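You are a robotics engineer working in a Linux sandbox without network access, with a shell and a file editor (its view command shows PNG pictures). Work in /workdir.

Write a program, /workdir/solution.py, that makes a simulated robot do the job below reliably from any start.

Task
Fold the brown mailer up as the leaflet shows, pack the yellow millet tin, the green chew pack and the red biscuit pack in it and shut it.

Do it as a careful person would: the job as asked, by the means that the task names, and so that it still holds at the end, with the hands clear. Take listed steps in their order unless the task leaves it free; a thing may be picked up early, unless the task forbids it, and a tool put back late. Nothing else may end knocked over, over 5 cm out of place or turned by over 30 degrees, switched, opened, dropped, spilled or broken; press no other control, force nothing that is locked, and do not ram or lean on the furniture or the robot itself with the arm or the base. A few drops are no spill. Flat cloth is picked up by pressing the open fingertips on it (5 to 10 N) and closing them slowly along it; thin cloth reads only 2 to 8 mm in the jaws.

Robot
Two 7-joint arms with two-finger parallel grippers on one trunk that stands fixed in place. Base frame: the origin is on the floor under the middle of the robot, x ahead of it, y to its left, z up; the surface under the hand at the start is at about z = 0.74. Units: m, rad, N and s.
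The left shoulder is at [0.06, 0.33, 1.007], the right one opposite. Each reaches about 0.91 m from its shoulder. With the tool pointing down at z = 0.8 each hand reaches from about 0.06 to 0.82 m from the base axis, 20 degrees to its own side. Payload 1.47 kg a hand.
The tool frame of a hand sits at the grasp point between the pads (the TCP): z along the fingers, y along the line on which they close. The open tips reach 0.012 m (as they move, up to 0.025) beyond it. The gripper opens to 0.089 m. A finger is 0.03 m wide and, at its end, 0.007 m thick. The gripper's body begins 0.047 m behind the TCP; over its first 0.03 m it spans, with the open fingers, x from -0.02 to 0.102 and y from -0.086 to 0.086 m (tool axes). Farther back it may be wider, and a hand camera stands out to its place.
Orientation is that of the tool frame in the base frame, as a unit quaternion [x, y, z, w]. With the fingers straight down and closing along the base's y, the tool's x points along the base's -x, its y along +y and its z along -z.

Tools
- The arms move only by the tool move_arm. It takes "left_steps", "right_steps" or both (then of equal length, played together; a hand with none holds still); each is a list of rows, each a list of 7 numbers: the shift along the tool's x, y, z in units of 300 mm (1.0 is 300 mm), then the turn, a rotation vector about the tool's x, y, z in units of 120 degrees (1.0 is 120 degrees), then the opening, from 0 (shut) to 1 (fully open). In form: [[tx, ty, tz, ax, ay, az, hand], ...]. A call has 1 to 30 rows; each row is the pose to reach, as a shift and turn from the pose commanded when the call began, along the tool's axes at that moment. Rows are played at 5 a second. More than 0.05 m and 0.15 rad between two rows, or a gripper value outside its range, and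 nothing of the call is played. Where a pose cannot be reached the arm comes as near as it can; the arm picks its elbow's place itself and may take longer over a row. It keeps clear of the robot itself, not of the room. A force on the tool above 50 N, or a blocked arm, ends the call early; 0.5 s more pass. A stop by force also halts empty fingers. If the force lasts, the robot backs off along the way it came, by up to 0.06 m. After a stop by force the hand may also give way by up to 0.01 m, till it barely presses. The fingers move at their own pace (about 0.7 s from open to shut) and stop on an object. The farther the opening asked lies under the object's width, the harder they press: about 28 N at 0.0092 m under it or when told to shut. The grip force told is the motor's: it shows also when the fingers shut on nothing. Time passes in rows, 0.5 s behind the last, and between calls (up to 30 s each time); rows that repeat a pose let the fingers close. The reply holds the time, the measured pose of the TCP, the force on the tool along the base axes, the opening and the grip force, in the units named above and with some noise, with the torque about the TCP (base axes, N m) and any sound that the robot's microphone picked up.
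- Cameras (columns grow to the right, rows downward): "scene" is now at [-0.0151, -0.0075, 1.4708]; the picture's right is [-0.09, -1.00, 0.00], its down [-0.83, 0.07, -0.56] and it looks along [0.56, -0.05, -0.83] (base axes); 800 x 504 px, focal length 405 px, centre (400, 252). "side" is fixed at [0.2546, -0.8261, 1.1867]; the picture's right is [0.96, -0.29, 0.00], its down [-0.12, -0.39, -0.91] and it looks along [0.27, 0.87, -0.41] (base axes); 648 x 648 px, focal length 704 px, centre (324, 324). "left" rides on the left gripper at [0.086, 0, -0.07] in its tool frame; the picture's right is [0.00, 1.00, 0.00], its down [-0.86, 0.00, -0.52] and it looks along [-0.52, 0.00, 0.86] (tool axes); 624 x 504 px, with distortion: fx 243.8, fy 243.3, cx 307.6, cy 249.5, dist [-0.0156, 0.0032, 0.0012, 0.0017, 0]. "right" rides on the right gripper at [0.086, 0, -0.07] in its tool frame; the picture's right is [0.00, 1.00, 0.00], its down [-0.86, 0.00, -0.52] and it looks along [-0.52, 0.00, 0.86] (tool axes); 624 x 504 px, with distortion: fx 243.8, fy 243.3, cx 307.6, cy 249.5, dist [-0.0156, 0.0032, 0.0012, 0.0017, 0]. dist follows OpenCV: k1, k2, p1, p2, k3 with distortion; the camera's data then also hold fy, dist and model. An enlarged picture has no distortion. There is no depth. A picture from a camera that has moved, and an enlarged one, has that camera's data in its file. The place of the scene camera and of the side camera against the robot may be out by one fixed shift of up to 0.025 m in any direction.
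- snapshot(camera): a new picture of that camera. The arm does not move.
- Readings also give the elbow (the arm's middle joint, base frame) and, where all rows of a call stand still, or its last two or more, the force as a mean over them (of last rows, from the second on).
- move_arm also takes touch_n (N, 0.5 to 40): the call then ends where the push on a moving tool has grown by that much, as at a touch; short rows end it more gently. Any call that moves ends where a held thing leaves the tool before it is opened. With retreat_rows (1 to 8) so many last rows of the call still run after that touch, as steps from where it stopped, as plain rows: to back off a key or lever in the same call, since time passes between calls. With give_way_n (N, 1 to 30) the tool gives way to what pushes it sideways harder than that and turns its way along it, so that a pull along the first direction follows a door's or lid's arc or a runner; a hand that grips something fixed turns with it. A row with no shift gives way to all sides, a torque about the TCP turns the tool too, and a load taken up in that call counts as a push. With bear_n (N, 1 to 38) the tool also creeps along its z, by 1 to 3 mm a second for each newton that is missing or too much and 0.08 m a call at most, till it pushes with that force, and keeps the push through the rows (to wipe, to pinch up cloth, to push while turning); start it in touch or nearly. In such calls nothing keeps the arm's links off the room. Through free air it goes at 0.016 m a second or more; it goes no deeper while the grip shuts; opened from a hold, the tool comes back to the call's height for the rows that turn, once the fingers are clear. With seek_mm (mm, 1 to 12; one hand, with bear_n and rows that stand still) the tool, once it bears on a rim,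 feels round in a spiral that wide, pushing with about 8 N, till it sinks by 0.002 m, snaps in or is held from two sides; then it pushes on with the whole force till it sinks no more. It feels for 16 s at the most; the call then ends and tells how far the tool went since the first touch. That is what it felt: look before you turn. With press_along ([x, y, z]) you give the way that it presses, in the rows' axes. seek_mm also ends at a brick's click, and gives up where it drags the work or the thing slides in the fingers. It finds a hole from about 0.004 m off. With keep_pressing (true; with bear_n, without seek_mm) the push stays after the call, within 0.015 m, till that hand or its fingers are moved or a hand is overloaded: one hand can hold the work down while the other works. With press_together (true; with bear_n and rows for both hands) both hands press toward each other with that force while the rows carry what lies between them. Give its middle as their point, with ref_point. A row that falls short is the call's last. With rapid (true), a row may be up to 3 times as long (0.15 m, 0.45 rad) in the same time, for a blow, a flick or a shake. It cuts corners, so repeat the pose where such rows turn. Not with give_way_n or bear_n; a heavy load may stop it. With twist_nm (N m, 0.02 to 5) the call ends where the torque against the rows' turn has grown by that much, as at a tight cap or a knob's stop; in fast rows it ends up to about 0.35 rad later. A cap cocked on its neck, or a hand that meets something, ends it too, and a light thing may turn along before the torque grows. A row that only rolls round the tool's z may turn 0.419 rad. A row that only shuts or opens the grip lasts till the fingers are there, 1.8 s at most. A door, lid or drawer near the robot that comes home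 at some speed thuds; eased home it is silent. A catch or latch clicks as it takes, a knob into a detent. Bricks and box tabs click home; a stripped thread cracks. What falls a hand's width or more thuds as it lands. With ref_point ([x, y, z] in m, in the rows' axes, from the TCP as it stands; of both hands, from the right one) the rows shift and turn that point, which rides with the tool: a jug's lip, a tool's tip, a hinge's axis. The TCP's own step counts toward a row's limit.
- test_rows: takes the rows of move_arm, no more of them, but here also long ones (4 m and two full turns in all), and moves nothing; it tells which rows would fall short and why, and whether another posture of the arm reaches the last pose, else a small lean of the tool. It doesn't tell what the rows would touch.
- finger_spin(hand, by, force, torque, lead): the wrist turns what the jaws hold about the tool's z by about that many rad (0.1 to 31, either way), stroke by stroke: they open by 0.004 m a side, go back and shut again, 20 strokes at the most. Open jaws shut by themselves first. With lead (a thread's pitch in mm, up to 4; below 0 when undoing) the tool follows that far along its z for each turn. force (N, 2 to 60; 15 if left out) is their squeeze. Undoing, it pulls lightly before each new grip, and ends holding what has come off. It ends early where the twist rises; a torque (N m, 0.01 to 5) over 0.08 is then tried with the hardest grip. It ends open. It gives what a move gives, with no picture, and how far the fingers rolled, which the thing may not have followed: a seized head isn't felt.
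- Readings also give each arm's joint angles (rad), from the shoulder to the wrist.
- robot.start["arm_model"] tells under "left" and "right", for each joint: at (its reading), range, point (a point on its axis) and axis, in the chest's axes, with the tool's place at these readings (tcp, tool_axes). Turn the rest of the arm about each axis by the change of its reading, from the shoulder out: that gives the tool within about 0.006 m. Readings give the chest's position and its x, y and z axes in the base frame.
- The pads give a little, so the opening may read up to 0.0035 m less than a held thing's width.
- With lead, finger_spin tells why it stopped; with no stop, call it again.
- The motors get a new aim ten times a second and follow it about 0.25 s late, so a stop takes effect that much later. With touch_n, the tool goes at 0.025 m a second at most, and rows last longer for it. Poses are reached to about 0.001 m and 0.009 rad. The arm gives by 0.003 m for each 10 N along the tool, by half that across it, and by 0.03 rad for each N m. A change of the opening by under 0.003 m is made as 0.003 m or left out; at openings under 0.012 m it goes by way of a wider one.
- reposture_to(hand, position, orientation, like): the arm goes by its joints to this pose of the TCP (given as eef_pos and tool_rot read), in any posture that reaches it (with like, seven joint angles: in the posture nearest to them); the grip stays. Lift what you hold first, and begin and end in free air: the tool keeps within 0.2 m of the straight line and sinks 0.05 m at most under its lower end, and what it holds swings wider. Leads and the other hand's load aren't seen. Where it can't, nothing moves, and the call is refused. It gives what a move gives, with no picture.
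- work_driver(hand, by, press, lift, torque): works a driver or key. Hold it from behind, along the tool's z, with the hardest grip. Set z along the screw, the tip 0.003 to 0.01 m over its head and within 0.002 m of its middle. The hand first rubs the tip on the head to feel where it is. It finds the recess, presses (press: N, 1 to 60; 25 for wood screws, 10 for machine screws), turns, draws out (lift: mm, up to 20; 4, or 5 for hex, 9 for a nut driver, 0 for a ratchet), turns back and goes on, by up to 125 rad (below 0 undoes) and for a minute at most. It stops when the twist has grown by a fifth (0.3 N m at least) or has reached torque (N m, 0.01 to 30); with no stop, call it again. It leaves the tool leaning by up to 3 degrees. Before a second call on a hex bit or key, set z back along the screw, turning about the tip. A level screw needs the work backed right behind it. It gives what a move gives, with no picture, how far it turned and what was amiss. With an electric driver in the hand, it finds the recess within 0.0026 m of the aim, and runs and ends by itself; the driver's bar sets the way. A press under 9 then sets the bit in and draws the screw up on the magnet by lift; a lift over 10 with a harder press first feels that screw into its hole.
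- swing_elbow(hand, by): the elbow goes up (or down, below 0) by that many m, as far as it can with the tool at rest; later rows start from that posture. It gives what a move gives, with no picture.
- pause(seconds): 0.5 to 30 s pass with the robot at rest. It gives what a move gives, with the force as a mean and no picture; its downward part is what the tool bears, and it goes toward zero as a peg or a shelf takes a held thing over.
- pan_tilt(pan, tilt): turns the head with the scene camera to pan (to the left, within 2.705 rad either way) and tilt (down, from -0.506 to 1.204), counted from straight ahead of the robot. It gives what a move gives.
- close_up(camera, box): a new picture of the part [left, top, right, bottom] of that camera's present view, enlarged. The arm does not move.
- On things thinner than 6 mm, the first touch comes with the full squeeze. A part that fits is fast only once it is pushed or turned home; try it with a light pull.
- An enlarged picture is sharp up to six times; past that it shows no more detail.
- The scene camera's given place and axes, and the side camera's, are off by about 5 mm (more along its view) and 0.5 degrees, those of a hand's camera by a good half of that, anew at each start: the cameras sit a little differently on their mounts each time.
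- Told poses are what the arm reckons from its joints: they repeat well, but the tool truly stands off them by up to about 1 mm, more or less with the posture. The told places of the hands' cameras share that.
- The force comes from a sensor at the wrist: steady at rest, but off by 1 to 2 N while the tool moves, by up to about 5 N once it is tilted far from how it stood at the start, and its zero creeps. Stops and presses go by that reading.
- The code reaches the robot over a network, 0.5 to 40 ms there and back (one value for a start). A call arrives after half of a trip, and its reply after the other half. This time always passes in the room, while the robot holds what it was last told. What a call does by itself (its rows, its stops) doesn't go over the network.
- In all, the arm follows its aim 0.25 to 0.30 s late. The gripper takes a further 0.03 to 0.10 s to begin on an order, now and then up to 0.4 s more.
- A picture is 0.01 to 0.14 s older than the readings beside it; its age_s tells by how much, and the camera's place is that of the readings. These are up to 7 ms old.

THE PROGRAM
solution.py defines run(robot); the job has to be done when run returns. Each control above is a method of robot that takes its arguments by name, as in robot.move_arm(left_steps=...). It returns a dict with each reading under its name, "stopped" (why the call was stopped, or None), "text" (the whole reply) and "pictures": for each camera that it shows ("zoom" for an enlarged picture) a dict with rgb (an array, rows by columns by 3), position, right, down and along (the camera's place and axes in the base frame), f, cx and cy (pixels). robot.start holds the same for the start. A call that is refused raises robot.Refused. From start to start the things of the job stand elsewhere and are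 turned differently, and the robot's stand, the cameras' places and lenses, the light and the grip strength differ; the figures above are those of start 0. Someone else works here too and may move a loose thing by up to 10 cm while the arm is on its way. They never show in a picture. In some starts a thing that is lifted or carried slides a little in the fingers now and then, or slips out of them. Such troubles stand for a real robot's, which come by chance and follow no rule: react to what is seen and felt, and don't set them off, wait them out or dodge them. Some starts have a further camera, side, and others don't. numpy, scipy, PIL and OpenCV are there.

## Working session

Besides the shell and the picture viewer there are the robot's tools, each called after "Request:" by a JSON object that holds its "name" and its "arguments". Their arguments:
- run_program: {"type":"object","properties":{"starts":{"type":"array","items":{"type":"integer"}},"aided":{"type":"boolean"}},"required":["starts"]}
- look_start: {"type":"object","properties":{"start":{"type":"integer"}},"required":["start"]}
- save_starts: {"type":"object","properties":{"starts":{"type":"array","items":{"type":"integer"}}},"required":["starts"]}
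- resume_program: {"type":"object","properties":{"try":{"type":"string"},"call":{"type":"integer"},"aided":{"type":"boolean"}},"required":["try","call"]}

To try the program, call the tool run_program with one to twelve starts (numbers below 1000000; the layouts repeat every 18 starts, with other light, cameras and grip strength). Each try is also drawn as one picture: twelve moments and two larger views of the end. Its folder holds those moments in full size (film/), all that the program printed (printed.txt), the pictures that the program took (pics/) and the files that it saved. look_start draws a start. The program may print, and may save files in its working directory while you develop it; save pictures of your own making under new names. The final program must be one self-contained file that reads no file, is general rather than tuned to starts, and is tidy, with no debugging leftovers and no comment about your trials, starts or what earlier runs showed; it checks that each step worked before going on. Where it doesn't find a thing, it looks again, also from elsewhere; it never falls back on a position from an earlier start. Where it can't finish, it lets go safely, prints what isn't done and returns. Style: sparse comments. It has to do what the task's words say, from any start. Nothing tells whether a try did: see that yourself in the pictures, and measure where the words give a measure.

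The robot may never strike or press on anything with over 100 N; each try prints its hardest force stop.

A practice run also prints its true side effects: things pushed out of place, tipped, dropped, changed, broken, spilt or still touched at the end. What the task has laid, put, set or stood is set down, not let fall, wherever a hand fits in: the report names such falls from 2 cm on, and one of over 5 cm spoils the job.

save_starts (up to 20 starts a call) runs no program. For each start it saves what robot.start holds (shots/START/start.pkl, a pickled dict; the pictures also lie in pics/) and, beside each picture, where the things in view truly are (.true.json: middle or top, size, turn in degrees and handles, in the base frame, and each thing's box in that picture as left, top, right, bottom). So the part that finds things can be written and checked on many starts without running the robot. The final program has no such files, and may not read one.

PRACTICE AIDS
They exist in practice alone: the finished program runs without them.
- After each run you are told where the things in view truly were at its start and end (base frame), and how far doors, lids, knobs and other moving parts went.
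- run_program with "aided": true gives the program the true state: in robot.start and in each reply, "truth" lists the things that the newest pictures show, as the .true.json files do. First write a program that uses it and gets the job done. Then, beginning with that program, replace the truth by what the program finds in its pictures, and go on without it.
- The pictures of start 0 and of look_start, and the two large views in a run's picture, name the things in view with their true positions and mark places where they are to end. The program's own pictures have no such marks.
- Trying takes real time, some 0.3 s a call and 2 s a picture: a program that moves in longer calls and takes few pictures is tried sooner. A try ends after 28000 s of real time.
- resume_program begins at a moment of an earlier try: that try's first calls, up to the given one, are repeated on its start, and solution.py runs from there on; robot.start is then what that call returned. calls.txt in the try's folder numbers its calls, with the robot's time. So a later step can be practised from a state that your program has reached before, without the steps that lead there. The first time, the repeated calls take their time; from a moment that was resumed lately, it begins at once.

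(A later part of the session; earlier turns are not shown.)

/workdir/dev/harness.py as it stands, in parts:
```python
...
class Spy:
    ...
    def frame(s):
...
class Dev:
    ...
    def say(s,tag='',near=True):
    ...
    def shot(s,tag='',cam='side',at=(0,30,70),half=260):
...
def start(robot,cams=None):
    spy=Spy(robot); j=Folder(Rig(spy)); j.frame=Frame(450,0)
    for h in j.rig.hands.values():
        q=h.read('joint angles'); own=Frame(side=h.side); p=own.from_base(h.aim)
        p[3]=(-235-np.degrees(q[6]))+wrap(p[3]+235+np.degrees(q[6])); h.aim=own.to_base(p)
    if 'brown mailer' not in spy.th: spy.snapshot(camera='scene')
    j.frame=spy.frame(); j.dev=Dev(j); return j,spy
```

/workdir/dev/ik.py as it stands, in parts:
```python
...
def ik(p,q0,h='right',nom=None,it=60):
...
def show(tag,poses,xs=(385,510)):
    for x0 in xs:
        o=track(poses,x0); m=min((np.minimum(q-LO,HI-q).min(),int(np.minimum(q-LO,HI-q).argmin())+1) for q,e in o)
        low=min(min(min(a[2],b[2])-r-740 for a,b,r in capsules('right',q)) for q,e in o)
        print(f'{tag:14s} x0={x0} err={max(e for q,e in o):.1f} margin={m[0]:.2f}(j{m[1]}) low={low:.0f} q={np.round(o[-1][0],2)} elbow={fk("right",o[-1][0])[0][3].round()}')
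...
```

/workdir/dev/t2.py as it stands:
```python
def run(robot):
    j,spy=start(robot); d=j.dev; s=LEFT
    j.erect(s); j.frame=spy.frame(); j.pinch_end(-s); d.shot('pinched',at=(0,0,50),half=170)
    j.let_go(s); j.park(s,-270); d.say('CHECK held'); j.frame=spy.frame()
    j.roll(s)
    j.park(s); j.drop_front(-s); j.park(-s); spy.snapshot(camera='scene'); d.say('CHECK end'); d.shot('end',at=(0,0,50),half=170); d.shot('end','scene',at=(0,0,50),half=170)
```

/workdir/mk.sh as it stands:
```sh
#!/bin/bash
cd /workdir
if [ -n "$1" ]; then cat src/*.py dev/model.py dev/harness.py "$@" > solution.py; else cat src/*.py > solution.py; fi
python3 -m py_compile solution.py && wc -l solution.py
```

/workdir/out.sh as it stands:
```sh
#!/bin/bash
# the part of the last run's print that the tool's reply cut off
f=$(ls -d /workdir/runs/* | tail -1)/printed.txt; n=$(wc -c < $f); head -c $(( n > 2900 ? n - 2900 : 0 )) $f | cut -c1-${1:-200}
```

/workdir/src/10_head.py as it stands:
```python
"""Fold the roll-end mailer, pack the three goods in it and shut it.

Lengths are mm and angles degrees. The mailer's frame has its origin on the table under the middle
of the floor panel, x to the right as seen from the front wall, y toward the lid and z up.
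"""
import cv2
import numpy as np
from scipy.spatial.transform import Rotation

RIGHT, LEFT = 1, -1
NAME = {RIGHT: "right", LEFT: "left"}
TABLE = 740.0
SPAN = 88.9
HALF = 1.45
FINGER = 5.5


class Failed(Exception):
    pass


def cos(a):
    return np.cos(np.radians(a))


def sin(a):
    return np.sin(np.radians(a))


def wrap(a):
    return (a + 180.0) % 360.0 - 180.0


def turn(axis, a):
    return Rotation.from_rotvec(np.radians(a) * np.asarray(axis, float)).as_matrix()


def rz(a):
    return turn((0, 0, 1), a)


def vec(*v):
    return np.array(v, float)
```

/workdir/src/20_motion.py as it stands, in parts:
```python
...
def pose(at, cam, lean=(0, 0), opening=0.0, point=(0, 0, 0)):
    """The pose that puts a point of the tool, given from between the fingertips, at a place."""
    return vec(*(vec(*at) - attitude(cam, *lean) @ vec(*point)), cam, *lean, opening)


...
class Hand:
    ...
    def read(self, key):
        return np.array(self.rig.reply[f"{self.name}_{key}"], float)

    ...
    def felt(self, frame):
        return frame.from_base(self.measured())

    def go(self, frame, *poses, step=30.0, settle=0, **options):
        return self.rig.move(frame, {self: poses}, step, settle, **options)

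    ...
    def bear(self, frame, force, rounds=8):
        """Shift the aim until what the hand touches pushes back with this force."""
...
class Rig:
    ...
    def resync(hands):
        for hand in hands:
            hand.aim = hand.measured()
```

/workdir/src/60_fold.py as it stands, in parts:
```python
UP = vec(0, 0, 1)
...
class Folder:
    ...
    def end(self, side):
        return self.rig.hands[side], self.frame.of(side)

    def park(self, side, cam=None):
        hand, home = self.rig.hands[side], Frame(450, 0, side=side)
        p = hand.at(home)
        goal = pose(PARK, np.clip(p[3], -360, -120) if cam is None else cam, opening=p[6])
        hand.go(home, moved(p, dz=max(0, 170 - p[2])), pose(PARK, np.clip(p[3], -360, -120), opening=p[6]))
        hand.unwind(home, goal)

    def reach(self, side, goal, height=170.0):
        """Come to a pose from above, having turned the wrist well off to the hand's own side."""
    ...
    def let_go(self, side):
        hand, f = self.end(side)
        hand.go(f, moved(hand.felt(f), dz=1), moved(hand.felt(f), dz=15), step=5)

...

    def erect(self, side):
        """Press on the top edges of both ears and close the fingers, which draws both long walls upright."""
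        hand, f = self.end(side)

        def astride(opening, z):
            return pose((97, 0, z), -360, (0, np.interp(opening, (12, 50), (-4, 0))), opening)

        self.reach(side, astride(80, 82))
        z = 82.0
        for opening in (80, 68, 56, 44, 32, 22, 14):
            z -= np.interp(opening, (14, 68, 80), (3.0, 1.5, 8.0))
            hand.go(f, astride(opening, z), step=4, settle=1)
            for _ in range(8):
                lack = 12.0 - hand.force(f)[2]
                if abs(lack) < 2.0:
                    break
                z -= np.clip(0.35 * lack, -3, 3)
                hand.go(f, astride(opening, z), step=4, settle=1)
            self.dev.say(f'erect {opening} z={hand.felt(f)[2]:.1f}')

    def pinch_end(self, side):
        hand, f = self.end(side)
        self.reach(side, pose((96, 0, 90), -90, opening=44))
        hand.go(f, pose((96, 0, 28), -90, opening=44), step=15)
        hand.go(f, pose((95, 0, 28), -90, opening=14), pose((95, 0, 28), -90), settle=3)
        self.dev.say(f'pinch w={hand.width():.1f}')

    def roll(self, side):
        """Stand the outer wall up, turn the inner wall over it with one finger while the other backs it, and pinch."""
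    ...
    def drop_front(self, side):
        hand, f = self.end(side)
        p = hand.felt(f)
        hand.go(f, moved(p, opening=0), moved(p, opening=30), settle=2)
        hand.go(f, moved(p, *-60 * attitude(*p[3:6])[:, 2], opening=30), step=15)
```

Request:
{"name": "resume_program", "arguments": {"try": "023_start0", "call": 172, "aided": true}}

```text
start 0: the program ran to its end; ended at 389 s after 39 calls; force stops 0; side effects: none; picture: runs/028_start0/film.png
truly, at the start (base frame, m): brown mailer middle [0.453, -0.07, 0.741], turned -69.0 degrees; yellow millet tin middle [0.6, 0.274, 0.748], turned 97.0 degrees; brown mailer inside top [0.457, -0.068, 0.743], turned -69.0 degrees; green chew pack middle [0.386, -0.354, 0.748], turned 30.0 degrees; red biscuit pack middle [0.571, -0.404, 0.748], turned -151.0 degrees; brown mailer left wall top middle [0.393, 0.087, 0.741], turned to 0.0 degrees (shut 90.0, open 0.0); brown mailer left inner wall middle [0.38, 0.12, 0.741], turned to 0.0 degrees (shut 90.0, open 0.0); brown mailer left outer wall middle [0.406, 0.053, 0.741], turned to -0.0 degrees (shut 90.0, open 0.0); brown mailer right front ear middle [0.414, -0.213, 0.741], turned to -0.0 degrees (shut 90.0, open 0.0); brown mailer left front ear middle [0.328, 0.011, 0.741], turned to -0.0 degrees (shut 90.0, open 0.0); brown mailer left back ear middle [0.493, 0.074, 0.741], turned to 0.0 degrees (shut 90.0, open 0.0); brown mailer right outer wall middle [0.501, -0.192, 0.741], turned to -0.0 degrees (shut 90.0, open 0.0); brown mailer right wall top middle [0.514, -0.226, 0.741], turned to 0.0 degrees (shut 90.0, open 0.0); brown mailer right inner wall middle [0.527, -0.26, 0.741], turned to 0.0 degrees (shut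 90.0, open 0.0); brown mailer front wall middle [0.37, -0.102, 0.741], turned to 0.0 degrees (shut 90.0, open 0.0); brown mailer left lid wing middle [0.579, 0.098, 0.741], turned to 0.0 degrees (shut 90.0, open 0.0)
truly, at the end (base frame, m): brown mailer middle [0.472, -0.012, 0.741], turned -85.0 degrees; yellow millet tin middle [0.6, 0.274, 0.748], turned 97.0 degrees; brown mailer inside top [0.476, -0.012, 0.743], turned -85.0 degrees; green chew pack middle [0.386, -0.354, 0.748], turned 30.0 degrees; red biscuit pack middle [0.571, -0.404, 0.748], turned -151.0 degrees; brown mailer right lid wing middle [0.578, -0.11, 0.856], turned to 33.8 degrees (shut 90.0, open 0.0); brown mailer left lid wing middle [0.57, 0.109, 0.85], turned to 1.1 degrees (shut 90.0, open 0.0); brown mailer right front ear middle [0.432, -0.116, 0.781], turned to 78.5 degrees (shut 90.0, open 0.0); brown mailer right inner wall middle [0.49, -0.215, 0.742], turned to -0.1 degrees (shut 90.0, open 0.0); brown mailer left inner wall middle [0.453, 0.191, 0.742], turned to 0.5 degrees (shut 90.0, open 0.0); brown mailer right wall top middle [0.487, -0.179, 0.742], turned to 0.2 degrees (shut 90.0, open 0.0); brown mailer right back ear middle [0.53, -0.109, 0.781], turned to 73.6 degrees (shut 90.0, open 0.0); brown mailer left wall top middle [0.456, 0.155, 0.742], turned to -0.5 degrees (shut 90.0, open 0.0); brown mailer left back ear middle [0.511, 0.092, 0.781], turned to 78.5 degrees (shut 90.0, open 0.0); brown mailer left front ear middle [0.414, 0.084, 0.781], turned to 77.1 degrees (shut 90.0, open 0.0); brown mailer right outer wall middle [0.484, -0.143, 0.742], turned to 0.0 degrees (shut 90.0, open 0.0)
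truly, parts that move: brown mailer left wall top turns from 90 (shut) to 0 (open) degrees: 0 at the start, -0.5 to 0 on the way, -0.5 at the end; brown mailer left inner wall turns from 90 (shut) to 0 (open) degrees: 0 at the start, 0 to 0.5 on the way, 0.5 at the end; brown mailer left outer wall turns from 90 (shut) to 0 (open) degrees: -0 at the start, -0 to 0.1 on the way, 0.1 at the end; brown mailer right front ear turns from 90 (shut) to 0 (open) degrees: -0 at the start, -0 to 78.5 on the way, 78.5 at the end; brown mailer left front ear turns from 90 (shut) to 0 (open) degrees: -0 at the start, -0 to 82.8 on the way, 77.1 at the end; brown mailer left back ear turns from 90 (shut) to 0 (open) degrees: 0 at the start, 0 to 78.5 on the way, 78.5 at the end; brown mailer right outer wall turns from 90 (shut) to 0 (open) degrees: -0 at the start, -0 to -0 on the way, 0 at the end; brown mailer right wall top turns from 90 (shut) to 0 (open) degrees: 0 at the start, 0 to 0.2 on the way, 0.2 at the end
  >>#3 stopped in row 9 (left hand): the force on the tool changed by as much as was asked; the commanded pose now lies on the row's line, as far along as the tool got
-78 [ 99.1 -77.9  63.4] [ 0.5 -0.3  0.5] 61.2 82.4 s=15.7 r=62.1 s=6.1 r=67.4
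  >>#7 stopped in row 7 (left hand): the force on the tool changed by as much as was asked; the commanded pose now lies on the row's line, as far along as the tool got
-70 [ 99.4 -70.1  66.8] [ 0.2 -0.1 -0.1] 61.5 82.1 s=23.9 r=61.4 s=14.2 r=66.7
  >>#11 stopped in row 7 (left hand): the force on the tool changed by as much as was asked; the commanded pose now lies on the row's line, as far along as the tool got
-62 [ 99.3 -61.7  69. ] [0.3 0.2 0.7] 61.9 82.3 s=31.9 r=59.6 s=22.2 r=64.8
  >>#15 stopped in row 7 (left hand): the force on the tool changed by as much as was asked; the commanded pose now lies on the row's line, as far along as the tool got
-54 [ 98.  -54.2  69. ] [0.4 0.3 0.6] 62.0 82.4 s=38.4 r=56.1 s=28.7 r=61.3
  >>#19 stopped in row 7 (left hand): the force on the tool changed by as much as was asked; the commanded pose now lies on the row's line, as far along as the tool got
-46 [ 99.3 -47.3  68.8] [0.1 0.2 0.8] 62.3 82.2 s=44.2 r=52.9 s=34.4 r=58.0
  >>#23 stopped in row 7 (left hand): the force on the tool changed by as much as was asked; the commanded pose now lies on the row's line, as far along as the tool got
-38 [ 99.4 -38.3  68.1] [-0.2  0.5  0.8] 62.7 81.9 s=51.5 r=48.5 s=41.7 r=53.5
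  >>#27 stopped in row 7 (left hand): the force on the tool changed by as much as was asked; the commanded pose now lies on the row's line, as far along as the tool got
-30 [ 98.9 -30.3  68. ] [0.1 0.  0.1] 63.4 81.8 s=58.0 r=45.4 s=48.2 r=50.4
  >>#31 stopped in row 10 (left hand): the force on the tool changed by as much as was asked; the commanded pose now lies on the row's line, as far along as the tool got
-24 [ 99.  -24.1  62.2] [-0.1 -0.1 -0.5] 63.7 80.6 s=60.7 r=37.8 s=50.9 r=42.7
  >>#35 stopped in row 20 (left hand): the force on the tool changed by as much as was asked; the commanded pose now lies on the row's line, as far along as the tool got
-18 [ 98.7 -17.5  41.1] [ 0.  -0.1  0.2] 63.7 77.1 s=57.3 r=15.9 s=47.5 r=20.8
```

```bash
cd /workdir; cat > dev/t3.py <<'E'
def run(robot):
    j,spy=start(robot); d=j.dev; s=RIGHT
    hand,f=j.end(s)
    j.reach(s,pose((99,0,82),-360,opening=80))
    for z in (72,68,65,62,59,56,53,50):
        hand.go(f,pose((99,0,z),-360,opening=80),step=4,settle=1); d.say(f'{z} {hand.felt(f)}')
        if z in (68,59,50): d.shot(str(z),at=(97,0,60),half=90)
    r=spy.snapshot(camera='right'); cv2.imwrite('hand.png',r['pictures']['right']['rgb'][...,::-1])
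    j.let_go(s)
E
./mk.sh dev/t3.py
```

```text
685 solution.py
```

Request:
{"name": "resume_program", "arguments": {"try": "023_start0", "call": 172, "aided": true}}

```text
start 0: the program ran to its end; ended at 353 s after 17 calls; force stops 0; side effects: none; picture: runs/029_start0/film.png
truly, at the start (base frame, m): brown mailer middle [0.453, -0.07, 0.741], turned -69.0 degrees; yellow millet tin middle [0.6, 0.274, 0.748], turned 97.0 degrees; brown mailer inside top [0.457, -0.068, 0.743], turned -69.0 degrees; green chew pack middle [0.386, -0.354, 0.748], turned 30.0 degrees; red biscuit pack middle [0.571, -0.404, 0.748], turned -151.0 degrees; brown mailer left wall top middle [0.393, 0.087, 0.741], turned to 0.0 degrees (shut 90.0, open 0.0); brown mailer left inner wall middle [0.38, 0.12, 0.741], turned to 0.0 degrees (shut 90.0, open 0.0); brown mailer left outer wall middle [0.406, 0.053, 0.741], turned to -0.0 degrees (shut 90.0, open 0.0); brown mailer right front ear middle [0.414, -0.213, 0.741], turned to -0.0 degrees (shut 90.0, open 0.0); brown mailer left front ear middle [0.328, 0.011, 0.741], turned to -0.0 degrees (shut 90.0, open 0.0); brown mailer left back ear middle [0.493, 0.074, 0.741], turned to 0.0 degrees (shut 90.0, open 0.0); brown mailer right outer wall middle [0.501, -0.192, 0.741], turned to -0.0 degrees (shut 90.0, open 0.0); brown mailer right wall top middle [0.514, -0.226, 0.741], turned to 0.0 degrees (shut 90.0, open 0.0); brown mailer right inner wall middle [0.527, -0.26, 0.741], turned to 0.0 degrees (shut 90.0, open 0.0); brown mailer front wall middle [0.37, -0.102, 0.741], turned to 0.0 degrees (shut 90.0, open 0.0); brown mailer left lid wing middle [0.579, 0.098, 0.741], turned to 0.0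 degrees (shut 90.0, open 0.0)
truly, at the end (base frame, m): brown mailer middle [0.476, -0.011, 0.741], turned -87.0 degrees; yellow millet tin middle [0.6, 0.274, 0.748], turned 97.0 degrees; brown mailer inside top [0.48, -0.011, 0.743], turned -87.0 degrees; green chew pack middle [0.386, -0.354, 0.748], turned 30.0 degrees; red biscuit pack middle [0.571, -0.404, 0.748], turned -151.0 degrees; brown mailer right back ear middle [0.527, -0.111, 0.78], turned to 73.5 degrees (shut 90.0, open 0.0); brown mailer right front ear middle [0.437, -0.113, 0.78], turned to 78.7 degrees (shut 90.0, open 0.0); brown mailer right outer wall middle [0.483, -0.142, 0.742], turned to 0.1 degrees (shut 90.0, open 0.0); brown mailer right lid wing middle [0.574, -0.116, 0.858], turned to 25.6 degrees (shut 90.0, open 0.0); brown mailer right wall top middle [0.484, -0.179, 0.742], turned to 0.2 degrees (shut 90.0, open 0.0); brown mailer back wall middle [0.545, -0.008, 0.772], turned to 68.5 degrees (shut 90.0, open 0.0); brown mailer front wall middle [0.409, -0.014, 0.772], turned to 70.3 degrees (shut 90.0, open 0.0); brown mailer right inner wall middle [0.486, -0.214, 0.742], turned to -0.1 degrees (shut 90.0, open 0.0); brown mailer lid middle [0.578, -0.006, 0.853], turned to -1.6 degrees (shut 90.0, open 0.0); brown mailer tuck flap middle [0.611, -0.005, 0.931], turned to -0.0 degrees (shut 90.0, open 0.0); brown mailer left front ear middle [0.428, 0.085, 0.78], turned to 82.8 degrees (shut 90.0, open 0.0)
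truly, parts that move: brown mailer left wall top turns from 90 (shut) to 0 (open) degrees: 0 at the start, -0.5 to 0 on the way, -0.5 at the end; brown mailer left inner wall turns from 90 (shut) to 0 (open) degrees: 0 at the start, 0 to 0.5 on the way, 0.5 at the end; brown mailer left outer wall turns from 90 (shut) to 0 (open) degrees: -0 at the start, -0 to -0 on the way, -0 at the end; brown mailer right front ear turns from 90 (shut) to 0 (open) degrees: -0 at the start, -0 to 79.5 on the way, 78.7 at the end; brown mailer left front ear turns from 90 (shut) to 0 (open) degrees: -0 at the start, -0 to 82.8 on the way, 82.8 at the end; brown mailer left back ear turns from 90 (shut) to 0 (open) degrees: 0 at the start, 0 to 78.5 on the way, 78.5 at the end; brown mailer right outer wall turns from 90 (shut) to 0 (open) degrees: -0 at the start, -0 to 0.1 on the way, 0.1 at the end; brown mailer right wall top turns from 90 (shut) to 0 (open) degrees: 0 at the start, 0 to 0.2 on the way, 0.2 at the end
#4 72 [  99.2   -0.7   72.1 -359.9   -0.2    0.2   80.6] d[0.1 0.3]/-0.1 Rwing=34 Lwing=1 RfE=78 RbE=74 LfE=83 LbE=78 back=64 front=61
#5 68 [  98.9   -0.    68.2 -359.9   -0.2    0.2   80.6] d[0.1 0.3]/-0.1  Fr[0.  0.5 1.3]
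#8 65 [  99.1    0.7   67.9 -359.9   -0.1    0.1   80.9] d[0.1 0.3]/-0.1 front=62 Fr[0.3 0.1 4.8]
#9 62 [  98.9    1.5   66.1 -360.    -0.1   -0.2   81.7] d[0.1 0.3]/-0.1 back=66 front=66 Fr[1.1 0.1 5.8]
#10 59 [  98.8    1.5   63.  -360.    -0.    -0.2   82.1] d[0.1 0.3]/-0.1 back=71 front=71 Fr[0.9 0.1 5.2] !r:link-Rwing3
#12 56 [  98.6    1.2   60.5 -360.1   -0.    -0.3   82.5] d[0.1 0.3]/-0.1 Rwing=29 back=74 front=73 Fr[1.2 0.1 6.3] !r:link-Rwing0
#13 53 [  98.6    1.8   59.1 -360.    -0.    -0.6   83.2] d[0.1 0.3]/-0.1 Rwing=23 back=75 front=75 lid=-1 Fr[0.2 0.3 7.9] !r:link-Rwing1
#14 50 [  98.4    2.8   57.3 -360.1    0.1   -0.9   83.6] d[0.1 0.3]/-0.1 Rwing=16 front=78 lid=-3 Fr[0.7 0.3 9.6] !r:link-Rwing2
```

View /workdir/runs/029_start0/shots.png

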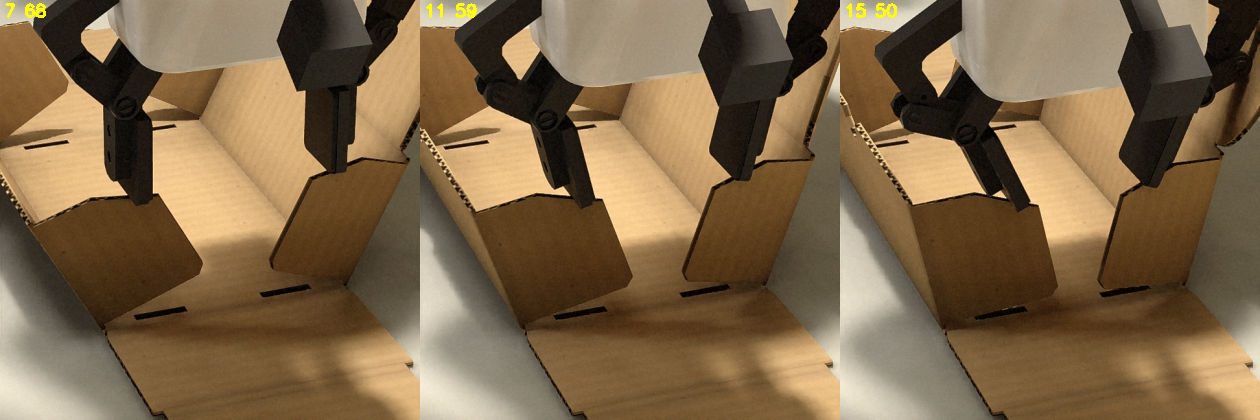

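```bash
cd /workdir
cut -c1-230 runs/023_start0/printed.txt | sed -n '8,70p'
```

```text
#20 carry 27 rad=6.7 tan=1.6 d[ 0.1 -1.2]/-0.5 back=18 front=77 lid=7 Rwing=8 Fr[1.4 6.7 1.6] Fl[-2.  -2.6 17.6]
#22 carry 38 rad=6.4 tan=2.2 d[ 0.1 -1.2]/-0.5 back=26 front=77 lid=12 Rwing=10 Fr[0.9 6.5 2.2] Fl[-1.7 -2.7 17.6]
#24 carry 50 rad=6.4 tan=2.2 d[ 0.1 -1.2]/-0.5 back=36 front=77 lid=14 Rwing=11 Fr[2.1 5.8 3.5] Fl[-1.7 -2.6 17.7]
#26 carry 65 rad=2.0 tan=1.7 d[ 0.1 -1.2]/-0.5 back=54 front=77 lid=12 Rwing=10 Fr[1.8 2.4 1.1] Fl[-1.7 -2.6 17.6]
#28 carry 80 rad=-0.0 tan=1.5 d[ 0.1 -1. ]/-0.7 back=72 front=77 lid=10 Rwing=10 Fr[ 0.4  1.5 -0.3] Fl[-1.8 -2.5 17.8]
#30 carry 100 rad=-0.5 tan=4.0 d[ 0.3 -1.8]/-1.7 back=90 front=77 lid=5 Rwing=26 Fr[1.6 4.  0.2] Fl[-1.3 -3.4 16.9] !r:body-flap7 !l:link-back5,body-back7,link-lid4,body-lid0,body-flap0,body-Lwing1
#32 back up d[ 0.3 -1.8]/-1.7 back=40 front=77 Rwing=10 Fl[-1.4 -2.8 17.5]
#38 hold d[ 0.3 -1.6]/-1.6 back=40 front~=77 Rwing=10 Fl[ 0.3 -1.7 21.6]
#40 at wall d[0. 0.]/0.0 back=42 front~=77 Rwing=11 Fl[ 0.3 -1.6 21.9]
#42 122 d[-0. -1.]/-0.7 back~=42 front~=77 lid=5 Rwing=14 Fr[-0.2  0.5  1.1] Fl[ 0.2 -1.5 21.6]
#43 126 d[-0.  -0.4]/-0.2 back=125 front~=77 Rwing=10 Fr[0.5 1.6 1.2] Fl[ 0.2 -1.3 21. ]
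#44 over 135 d[-0.  -0.4]/-0.2 back=134 front~=77 Rwing=10 Fr[-0.1  2.3  0.8] Fl[-0.  -1.7 21.5]
#45 over 141 d[-0.1 -0.9]/-0.4 back=137 front~=77 LbE=-2 RbE=-2 Rwing=10 Fr[0.3 2.6 4.7] Fl[-0.2 -1.9 22.1]
#46 over 150 d[-0.1 -0.9]/-0.4 back=141 front~=77 LbE=-8 RbE=-8 Rwing=10 Fr[ 1.1  3.1 11.1] Fl[ 0.3 -1.5 21.3]
#50 free d[ 0.5 -1.2]/-0.7 back~=74 front=77 Rwing=9 Fl[-0.  -1.3 21.2]
#63 CHECK walls d[0. 0.]/0.0 back=70 front=77 Rwing=9 !l:link-lid3,body-lid5
#70 at ear d[0. 0.]/0.0 back=70 front=77 Rwing~=9 Fl[-0.7 -0.4 12.3]
#71 ear 90 d[0. 0.]/0.0 back=70 front=88 RfE=89 Rwing=9 Fr[ 1.  -0.1  0.5] Fl[-0.6 -0.1 12.2] !l:link-front0,body-front2
#72 ear 165 d[0. 0.]/0.0 back=70 front=64 RfE=152 Rwing~=9 Fr[0.5 0.6 0.9] Fl[-0.6  0.1 12.3] !r:cam-RbE5,cam-Rwing0
#73 free d[0. 0.]/0.0 back=70 front=63 RfE=79 Rwing~=9 Fl[-0.8 -0.2 12.3]
#75 at ear d[0. 0.]/0.0 back=70 front=63 RfE~=79 Rwing=9 Fl[-0.3 -0.3 12.4] !r:link-Rwing5,body-Rwing6
#76 ear 90 d[-1.6  2.2]/1.5 back=88 front=63 RfE=79 RbE=84 Rwing=16 Fr[ 5.8  0.7 -0.2] Fl[-1.8  1.3 11.8] !r:body-Rwing0 !l:link-back6,body-back7,link-lid6,body-lid8,body-Lwing8
#77 ear 165 d[-3.8  5. ]/3.5 back=70 front=63 RfE=79 lid=3 RbE=142 Rwing=70 Fr[ 2.3 -0.5  1.9] Fl[-3.7  2.9 11.2] !r:body-Rwing0
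#78 free d[-3.6  5. ]/3.5 back=71 front=63 RfE=79 lid~=3 RbE=74 Rwing=34 Fl[-3.8  2.7 11.5]
#84 CHECK ears d[-3.1  4.8]/3.2 back~=71 front~=63 RfE=78 RbE=74 Rwing=34
#92 at ear d[0. 0.]/0.0 back=71 front=63 RfE=78 RbE=74 Rwing~=34 Fr[-0.2 -1.  13.2] !lz11link
#93 ear 90 d[0. 0.]/0.0 back=71 front=81 RfE=78 LfE=88 RbE=74 Rwing~=34 Fr[-0.1 -1.1 13.3] Fl[-1.  -0.  -0.6] !r:link-front0,body-front0
#94 ear 165 d[0. 0.]/0.0 back=71 front=60 RfE=78 LfE=159 RbE=74 Rwing~=34 Fr[ 0.2 -1.1 13.5] Fl[-0.8  1.  -0.2]
#95 free d[0.  0.2]/0.0 back=71 front=61 RfE=78 LfE=83 RbE=74 Rwing~=34 Fr[ 0.1 -0.8 12.8]
#97 at ear d[0.  0.2]/0.0 back=71 front=61 RfE=78 LfE~=83 RbE=74 Rwing~=34 Fr[-0.5 -0.6 12.6] !l:link-Lwing0,body-Lwing5
#98 ear 90 d[0.  0.2]/0.0 back=88 front=61 RfE=78 LbE=89 LfE=83 RbE=74 Rwing~=34 Fr[-0.1 -1.  13.3] !r:body-Rwing0 !l:body-Lwing8
#99 ear 165 d[0.7 1. ]/-0.6 back=63 front=61 RfE=78 LbE=151 LfE=83 RbE=74 Rwing~=34 Fr[ 0.6 -0.3 13.2] Fl[-3.1 -0.   0.9] !l:cam-Lwing0
#100 free d[0.7 1. ]/-0.6 back=64 front=61 RfE=78 LbE=78 LfE=83 RbE=74 Rwing~=34 Fr[ 1.3 -0.7 14.1]
#106 CHECK ears d[0.5 0.5]/-0.3 back~=64 front~=61 RfE=78 LbE=78 LfE=83 RbE=74 Rwing=34
```

```bash
cd /workdir
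cat > dev/ik2.py <<'E'
exec(open('/workdir/dev/ik.py').read().split("if __name__")[0])
for lean in (60,70,80):
  show(f'hor180 {lean}',[pose((250,0,200),-180,(lean,0)),pose((85,0,80),-180,(lean,0))],(420,460,500,540))
show('hor360',[pose((250,0,200),-360,(75,0)),pose((85,0,80),-360,(75,0))],(420,460,500,540))
show('earB180',[pose((135,90,40),-180,(60,0)),pose((100,20,40),-180,(55,-15)),pose((58,32,40),-180,(45,-28))],(420,460,500,540))
show('earB270',[pose((135,90,42),-270,(65,0)),pose((58,32,42),-270,(65,-10))],(420,460,500,540))
E
python3 dev/ik2.py
```

```text
hor180 60      x0=420 err=0.0 margin=0.52(j4) low=125 q=[ 1.83 -1.08 -1.8   2.63  0.02  0.28 -1.69] elbow=[ 177. -572. 1134.]
hor180 60      x0=460 err=0.0 margin=0.47(j7) low=125 q=[ 0.51  0.3  -0.41  2.37  1.46  1.17 -2.58] elbow=[ 185. -283. 1273.]
hor180 60      x0=500 err=0.0 margin=0.52(j7) low=125 q=[ 0.44  0.39 -0.36  2.23  1.44  1.19 -2.53] elbow=[ 210. -280. 1259.]
hor180 60      x0=540 err=0.0 margin=0.57(j7) low=125 q=[ 0.36  0.48 -0.3   2.08  1.41  1.2  -2.48] elbow=[ 234. -282. 1244.]
hor180 70      x0=420 err=0.0 margin=0.55(j4) low=97 q=[ 1.79 -1.26 -1.88  2.61  0.06  0.33 -1.87] elbow=[ 170. -596. 1082.]
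hor180 70      x0=460 err=0.0 margin=0.35(j7) low=97 q=[ 0.4   0.41 -0.38  2.34  1.53  1.37 -2.71] elbow=[ 217. -284. 1256.]
hor180 70      x0=500 err=0.0 margin=0.40(j7) low=97 q=[ 0.34  0.49 -0.33  2.2   1.52  1.38 -2.65] elbow=[ 237. -286. 1242.]
hor180 70      x0=540 err=0.0 margin=0.46(j7) low=97 q=[ 0.27  0.57 -0.27  2.05  1.5   1.38 -2.59] elbow=[ 258. -290. 1226.]
hor180 80      x0=420 err=0.0 margin=0.61(j4) low=68 q=[ 1.75 -1.42 -1.96  2.55  0.11  0.42 -2.02] elbow=[ 160. -609. 1032.]
hor180 80      x0=460 err=0.0 margin=0.24(j7) low=68 q=[ 0.29  0.54 -0.33  2.29  1.57  1.56 -2.81] elbow=[ 250. -290. 1232.]
hor180 80      x0=500 err=0.0 margin=0.31(j7) low=68 q=[ 0.23  0.61 -0.28  2.15  1.57  1.55 -2.74] elbow=[ 267. -295. 1218.]
hor180 80      x0=540 err=0.0 margin=0.38(j7) low=68 q=[ 0.17  0.68 -0.22  2.01  1.55  1.54 -2.68] elbow=[ 283. -303. 1202.]
hor360         x0=420 err=0.0 margin=0.58(j4) low=83 q=[ 1.77 -1.34 -1.92  2.58  0.08  0.37  1.19] elbow=[ 165. -604. 1056.]
hor360         x0=460 err=0.0 margin=0.84(j4) low=83 q=[ 0.35  0.48 -0.36  2.32  1.56  1.47  0.38] elbow=[ 233. -287. 1245.]
hor360         x0=500 err=0.0 margin=0.98(j4) low=83 q=[ 0.29  0.55 -0.31  2.18  1.55  1.47  0.44] elbow=[ 252. -290. 1231.]
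hor360         x0=540 err=0.0 margin=1.13(j4) low=83 q=[ 0.22  0.62 -0.25  2.03  1.53  1.46  0.51] elbow=[ 270. -296. 1215.]
earB180        x0=420 err=23.5 margin=0.00(j7) low=85 q=[ 1.12  0.23 -0.65  2.58  2.31  0.71 -3.05] elbow=[ 135. -248. 1283.]
earB180        x0=460 err=13.5 margin=0.00(j7) low=85 q=[ 0.99  0.31 -0.56  2.46  2.23  0.72 -3.05] elbow=[ 156. -236. 1273.]
earB180        x0=500 err=5.5 margin=0.00(j7) low=85 q=[ 0.82  0.38 -0.44  2.34  2.15  0.71 -3.05] elbow=[ 180. -234. 1262.]
earB180        x0=540 err=0.0 margin=0.02(j7) low=85 q=[ 0.67  0.45 -0.33  2.21  2.06  0.69 -3.04] elbow=[ 205. -237. 1250.]
earB270        x0=420 err=0.0 margin=0.71(j4) low=72 q=[ 0.52  0.4  -0.34  2.45  1.8   1.18 -1.36] elbow=[ 208. -266. 1257.]
earB270        x0=460 err=0.0 margin=0.84(j4) low=72 q=[ 0.45  0.47 -0.3   2.32  1.76  1.18 -1.3 ] elbow=[ 227. -266. 1245.]
earB270        x0=500 err=0.0 margin=0.98(j4) low=72 q=[ 0.38  0.55 -0.25  2.18  1.72  1.17 -1.23] elbow=[ 247. -269. 1231.]
earB270        x0=540 err=0.0 margin=1.13(j4) low=72 q=[ 0.31  0.62 -0.19  2.03  1.67  1.16 -1.17] elbow=[ 266. -275. 1215.]
```

```bash
cd /workdir; python3 - <<'E'
s=open('src/60_fold.py').read()
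a=s.index("    def erect("); b=s.index("    def pinch_end(")
s=s[:a]+'''    def erect(self, side):
        """Press on the top edges of both ears and close the fingers, which draws both long walls upright."""
        hand, f = self.end(side)
        self.reach(side, pose((99, 0, 82), -360, opening=80))
        for opening, z in ((80, 62), (74, 57), (68, 53), (62, 49), (58, 45), (58, 41)):
            hand.go(f, pose((99, 0, z), -360, opening=opening), step=3, settle=1)
            self.dev.say(f'erect {opening} z={hand.felt(f)[2]:.1f}')

'''+s[b:]
open('src/60_fold.py','w').write(s)
open('dev/t2.py','w').write('''def run(robot):
    j,spy=start(robot); d=j.dev; s=LEFT
    j.park(-s,-90)
    j.erect(s); j.frame=spy.frame(); j.pinch_end(-s); d.shot('pinched',at=(0,0,50),half=170)
    j.let_go(s); j.park(s,-270); d.say('CHECK held'); j.frame=spy.frame()
    j.roll(s)
    j.park(s); j.drop_front(-s); j.park(-s); spy.snapshot(camera='scene'); d.say('CHECK end'); d.shot('end',at=(0,0,50),half=170); d.shot('end','scene',at=(0,0,50),half=170)
''')
E
./mk.sh dev/t2.py
```

```text
671 solution.py
```

Request:
{"name": "resume_program", "arguments": {"try": "023_start0", "call": 172, "aided": true}}

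```text
start 0: the program ran to its end; ended at 414 s after 42 calls; force stops 0; side effects: none; picture: runs/030_start0/film.png
truly, at the start (base frame, m): brown mailer middle [0.453, -0.07, 0.741], turned -69.0 degrees; yellow millet tin middle [0.6, 0.274, 0.748], turned 97.0 degrees; brown mailer inside top [0.457, -0.068, 0.743], turned -69.0 degrees; green chew pack middle [0.386, -0.354, 0.748], turned 30.0 degrees; red biscuit pack middle [0.571, -0.404, 0.748], turned -151.0 degrees; brown mailer left wall top middle [0.393, 0.087, 0.741], turned to 0.0 degrees (shut 90.0, open 0.0); brown mailer left inner wall middle [0.38, 0.12, 0.741], turned to 0.0 degrees (shut 90.0, open 0.0); brown mailer left outer wall middle [0.406, 0.053, 0.741], turned to -0.0 degrees (shut 90.0, open 0.0); brown mailer right front ear middle [0.414, -0.213, 0.741], turned to -0.0 degrees (shut 90.0, open 0.0); brown mailer left front ear middle [0.328, 0.011, 0.741], turned to -0.0 degrees (shut 90.0, open 0.0); brown mailer left back ear middle [0.493, 0.074, 0.741], turned to 0.0 degrees (shut 90.0, open 0.0); brown mailer right outer wall middle [0.501, -0.192, 0.741], turned to -0.0 degrees (shut 90.0, open 0.0); brown mailer right wall top middle [0.514, -0.226, 0.741], turned to 0.0 degrees (shut 90.0, open 0.0); brown mailer right inner wall middle [0.527, -0.26, 0.741], turned to 0.0 degrees (shut 90.0, open 0.0); brown mailer front wall middle [0.37, -0.102, 0.741], turned to 0.0 degrees (shut 90.0, open 0.0); brown mailer left lid wing middle [0.579, 0.098, 0.741], turned to 0.0 degrees (shut 90.0, open 0.0)
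truly, at the end (base frame, m): brown mailer middle [0.478, -0.01, 0.741], turned -87.0 degrees; yellow millet tin middle [0.6, 0.274, 0.748], turned 97.0 degrees; brown mailer inside top [0.482, -0.01, 0.743], turned -87.0 degrees; green chew pack middle [0.386, -0.354, 0.748], turned 30.0 degrees; red biscuit pack middle [0.571, -0.404, 0.748], turned -151.0 degrees; brown mailer right lid wing middle [0.543, -0.114, 0.863], turned to 33.7 degrees (shut 90.0, open 0.0); brown mailer left lid wing middle [0.546, 0.105, 0.861], turned to -1.3 degrees (shut 90.0, open 0.0); brown mailer left wall top middle [0.473, 0.085, 0.809], turned to 71.3 degrees (shut 90.0, open 0.0); brown mailer right inner wall middle [0.488, -0.213, 0.743], turned to 0.1 degrees (shut 90.0, open 0.0); brown mailer right front ear middle [0.452, -0.111, 0.773], turned to 78.7 degrees (shut 90.0, open 0.0); brown mailer right wall top middle [0.486, -0.177, 0.742], turned to 0.2 degrees (shut 90.0, open 0.0); brown mailer right back ear middle [0.52, -0.11, 0.776], turned to 73.8 degrees (shut 90.0, open 0.0); brown mailer left outer wall middle [0.473, 0.088, 0.775], turned to 89.9 degrees (shut 90.0, open 0.0); brown mailer tuck flap middle [0.564, -0.005, 0.944], turned to -0.0 degrees (shut 90.0, open 0.0); brown mailer left inner wall middle [0.473, 0.081, 0.777], turned to 107.8 degrees (shut 90.0, open 0.0); brown mailer right outer wall middle [0.485, -0.141, 0.742], turned to 0.5 degrees (shut 90.0, open 0.0)
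truly, parts that move: brown mailer left wall top turns from 90 (shut) to 0 (open) degrees: 0 at the start, -0.5 to 83.4 on the way, 71.3 at the end; brown mailer left inner wall turns from 90 (shut) to 0 (open) degrees: 0 at the start, 0 to 109.6 on the way, 107.8 at the end; brown mailer left outer wall turns from 90 (shut) to 0 (open) degrees: -0 at the start, -0 to 90.4 on the way, 89.9 at the end; brown mailer right front ear turns from 90 (shut) to 0 (open) degrees: -0 at the start, -0 to 90.2 on the way, 78.7 at the end; brown mailer left front ear turns from 90 (shut) to 0 (open) degrees: -0 at the start, -0 to 90 on the way, 89.5 at the end; brown mailer left back ear turns from 90 (shut) to 0 (open) degrees: 0 at the start, 0 to 90.1 on the way, 89.5 at the end; brown mailer right outer wall turns from 90 (shut) to 0 (open) degrees: -0 at the start, -0 to 1.4 on the way, 0.5 at the end; brown mailer right wall top turns from 90 (shut) to 0 (open) degrees: 0 at the start, 0 to 0.2 on the way, 0.2 at the end
=60.2 d[0.2 0.5]/-0.2 front=76 back=76 Fl[0.4 0.3 5. ] !l:link-lid7,link-Lwing3
#6 erect 68 z=57.1 d[0.2 0.5]/-0.2 front=81 back=80 lid=-2 Fl[0.2 0.4 6.6] !l:link-lid5,link-Lwing0
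#7 erect 62 z=55.2 d[0.2 0.5]/-0.2 Lwing=-0 front=85 back=82 lid=-4 Fl[-0.8  0.2  9.4] !l:link-lid5,link-Lwing0
#8 erect 58 z=52.7 d[0.2 0.5]/-0.2 front=89 Fr[0.2 0.9 0.2] Fl[-1.1  0.6 11.4] !l:link-lid5,link-Lwing0
#9 erect 58 z=50.8 d[0.2 0.5]/-0.2 Lwing=-1 LfE=86 LbE=81 front=92 lid=-6 Fr[0.2 0.9 0.2] Fl[-0.7 -0.2 15.7] !l:link-lid4,link-Lwing0
#12 pinch w=3.0 d[ 0.  -0.1]/-0.1 RfE=90 RbE=90 Fr[ 0.6 -1.   3.7] Fl[-0.6 -0.1 15.8] !r:body-Rwing3 !l:link-lid4,link-Lwing0
#17 CHECK held d[-0.3  0.9]/-0.1 Rwing=34 RfE=90 RbE=90 LfE=83 LbE=78 front=92 back=83 lid=-2 Fr[-0.2 -0.3  3.8] !r:body-Rwing0
#19 lifted d[-1.  0.]/0.0 tilt4  Fr[-0.1  0.2 -1.1] !q7r-2.9 !r:body-Rwing0
#20 under d[-0.9  0.1]/-0.0 tilt4 Linner=2 Ltop=1 Louter=2 Fr[ 0.1  0.3 -1.1] !q7r-2.9 !r:body-Rwing0
#21 down d[-0.7  0.3]/0.1 Linner=5 Ltop=6 Louter=10 Fr[ 0.2 -1.4  4. ] Fl[-0.8 -0.2 -0.6] !r:body-Rwing0
#22 outer 30 d[-0.7 -0.3]/0.8 tilt1 Linner=13 Ltop=15 Router=1 Louter=20 Fr[ 0.8 -0.   3.8] Fl[-0.8 -0.3 -0.9] !r:body-Rwing0
#23 outer 60 d[-0.9 -0.5]/0.8 Linner=6 Ltop=8 Louter=57 Fr[-0.  -0.3  4.2] !r:body-Rwing0
#24 outer 90 d[-0.7 -0. ]/0.6 Linner=5 Ltop=6 LfE=89 LbE=89 Louter=88 Fr[-0.1 -0.4  4.2] Fl[-0.7  0.2  1. ] !r:body-Rwing0
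#25 roll 45 d[-0. -0.]/0.6 Linner=13 Ltop=29 Louter=90 Fr[ 0.7 -0.4  4.1] Fl[-1.7  0.3  1.8] !r:body-Rwing0
#26 roll 90 d[ 0.3 -0.1]/0.6 Ltop=77 Fr[0.3 0.6 2.8] Fl[-1.8  0.1  3.3] !r:body-Rwing0
#27 roll 115 w=50.5 g=0.1 d[ 0.3 -0.1]/0.6 Linner=30 Ltop=83 Fr[ 1.1 -1.6  6. ] Fl[-0.5  0.3  2.9] !r:body-Rwing0
  >>#28 stopped in row 7 (left hand): the held thing left the tool; the commanded pose is now the measured one
#28 roll 140 w=38.4 g=1.2 d[ 0.  -0.1]/0.6 Linner=55 Fr[ 0.4 -1.2  1.7] Fl[-0.3  0.   2. ] !r:body-Rwing0
#29 roll 160 w=24.7 g=0.9 d[-0.7 -0. ]/0.6 Linner=76 Fl[ 0.6 -0.2  2.1] !aa24 !r:body-Rwing0 !l:link-Louter6,link-Ltop8
#30 roll 172 w=19.4 g=8.1 d[ 0.  -0.1]/0.6 Linner=84 Fl[1.3 0.7 5.6] !aa17 !r:body-Rwing0 !l:link-Louter5,link-Ltop6
#31 pinch w=9.5 d[-0. -0.]/0.6 Linner=110 Ltop=70 Fr[-0.2 -0.4 -0.9] Fl[-1.  -1.3  9.7] !aa18 !r:body-Rwing0 !l:link-Louter5,link-Ltop5,link-Linner4
#33 free d[-0.4  0.5]/0.2 Linner=108 Fl[0.3 0.3 0.9] !r:body-Rwing0
#40 CHECK end d[-0.7  0.7]/0.3 Rwing=34 RfE=79 Linner=108 RbE=74 Ltop=71 LfE=90 LbE=90 Louter=90 front=91 back=83
```

View /workdir/runs/030_start0/shots.png

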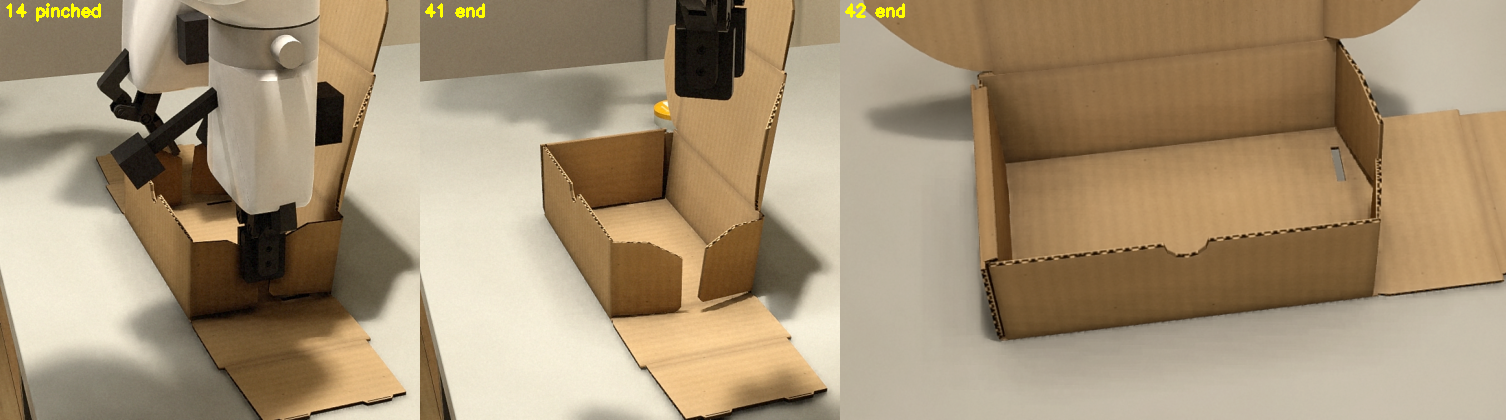

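```bash
cd /workdir; ./out.sh; grep -n "#3[0-3]\|>>" runs/030_start0/printed.txt | cut -c1-120; sed -n '196,216p' runs/030_start0/calls.txt | tr '\n' ';'
```

```text
18:  >>#28 stopped in row 7 (left hand): the held thing left the tool; the commanded pose is now the measured one
21:#30 roll 172 w=19.4 g=8.1 d[ 0.  -0.1]/0.6 Linner=84 Fl[1.3 0.7 5.6] !aa17 !r:body-Rwing0 !l:link-Louter5,link-Ltop6
22:#31 pinch w=9.5 d[-0. -0.]/0.6 Linner=110 Ltop=70 Fr[-0.2 -0.4 -0.9] Fl[-1.  -1.3  9.7] !aa18 !r:body-Rwing0 !l:link-
23:#33 free d[-0.4  0.5]/0.2 Linner=108 Fl[0.3 0.3 0.9] !r:body-Rwing0
196 380.5 s move_arm;197 382.8 s move_arm;198 385.6 s move_arm;199 387.6 s move_arm;200 389.9 s move_arm;201 391.9 s move_arm;202 393.8 s move_arm;203 395.6 s move_arm;204 397.6 s move_arm;205 399.0 s move_arm;206 401.5 s move_arm;207 407.3 s reposture_to;208 409.3 s move_arm;209 410.6 s move_arm;210 413.0 s move_arm;211 413.7 s reposture_to;212 413.8 s snapshot;213 413.8 s close_up;214 413.9 s close_up;
```

```bash
cd /workdir
cat > dev/t3.py <<'E'
def run(robot):
    j,spy=start(robot); d=j.dev; s=LEFT
    hand,f=j.end(s); o,g=j.end(-s)
    j.reach(s,pose((94,0,85),-360,(0,-10)))
    hand.go(f,pose((94,0,70),-360,(0,-10)),step=4,settle=1)
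    for F in (8,16,28,3):
        hand.bear(f,F*UP); d.say(f'press {F} z={hand.felt(f)[2]:.1f}')
    j.reach(-s,pose((101,22,80),-360,(10,-25)))
    for k in range(7):
        o.go(g,pose((101,22-1.0*k,62-2.5*k),-360,(10,-25)),step=3,settle=1); d.say(f'ear {o.felt(g)[:3]}')
    for F in (8,16,28,3):
        hand.bear(f,F*UP); d.say(f'press {F} z={hand.felt(f)[2]:.1f}')
    j.let_go(s); j.let_go(-s); d.say('CHECK')
E
./mk.sh dev/t3.py
```

```text
677 solution.py
```

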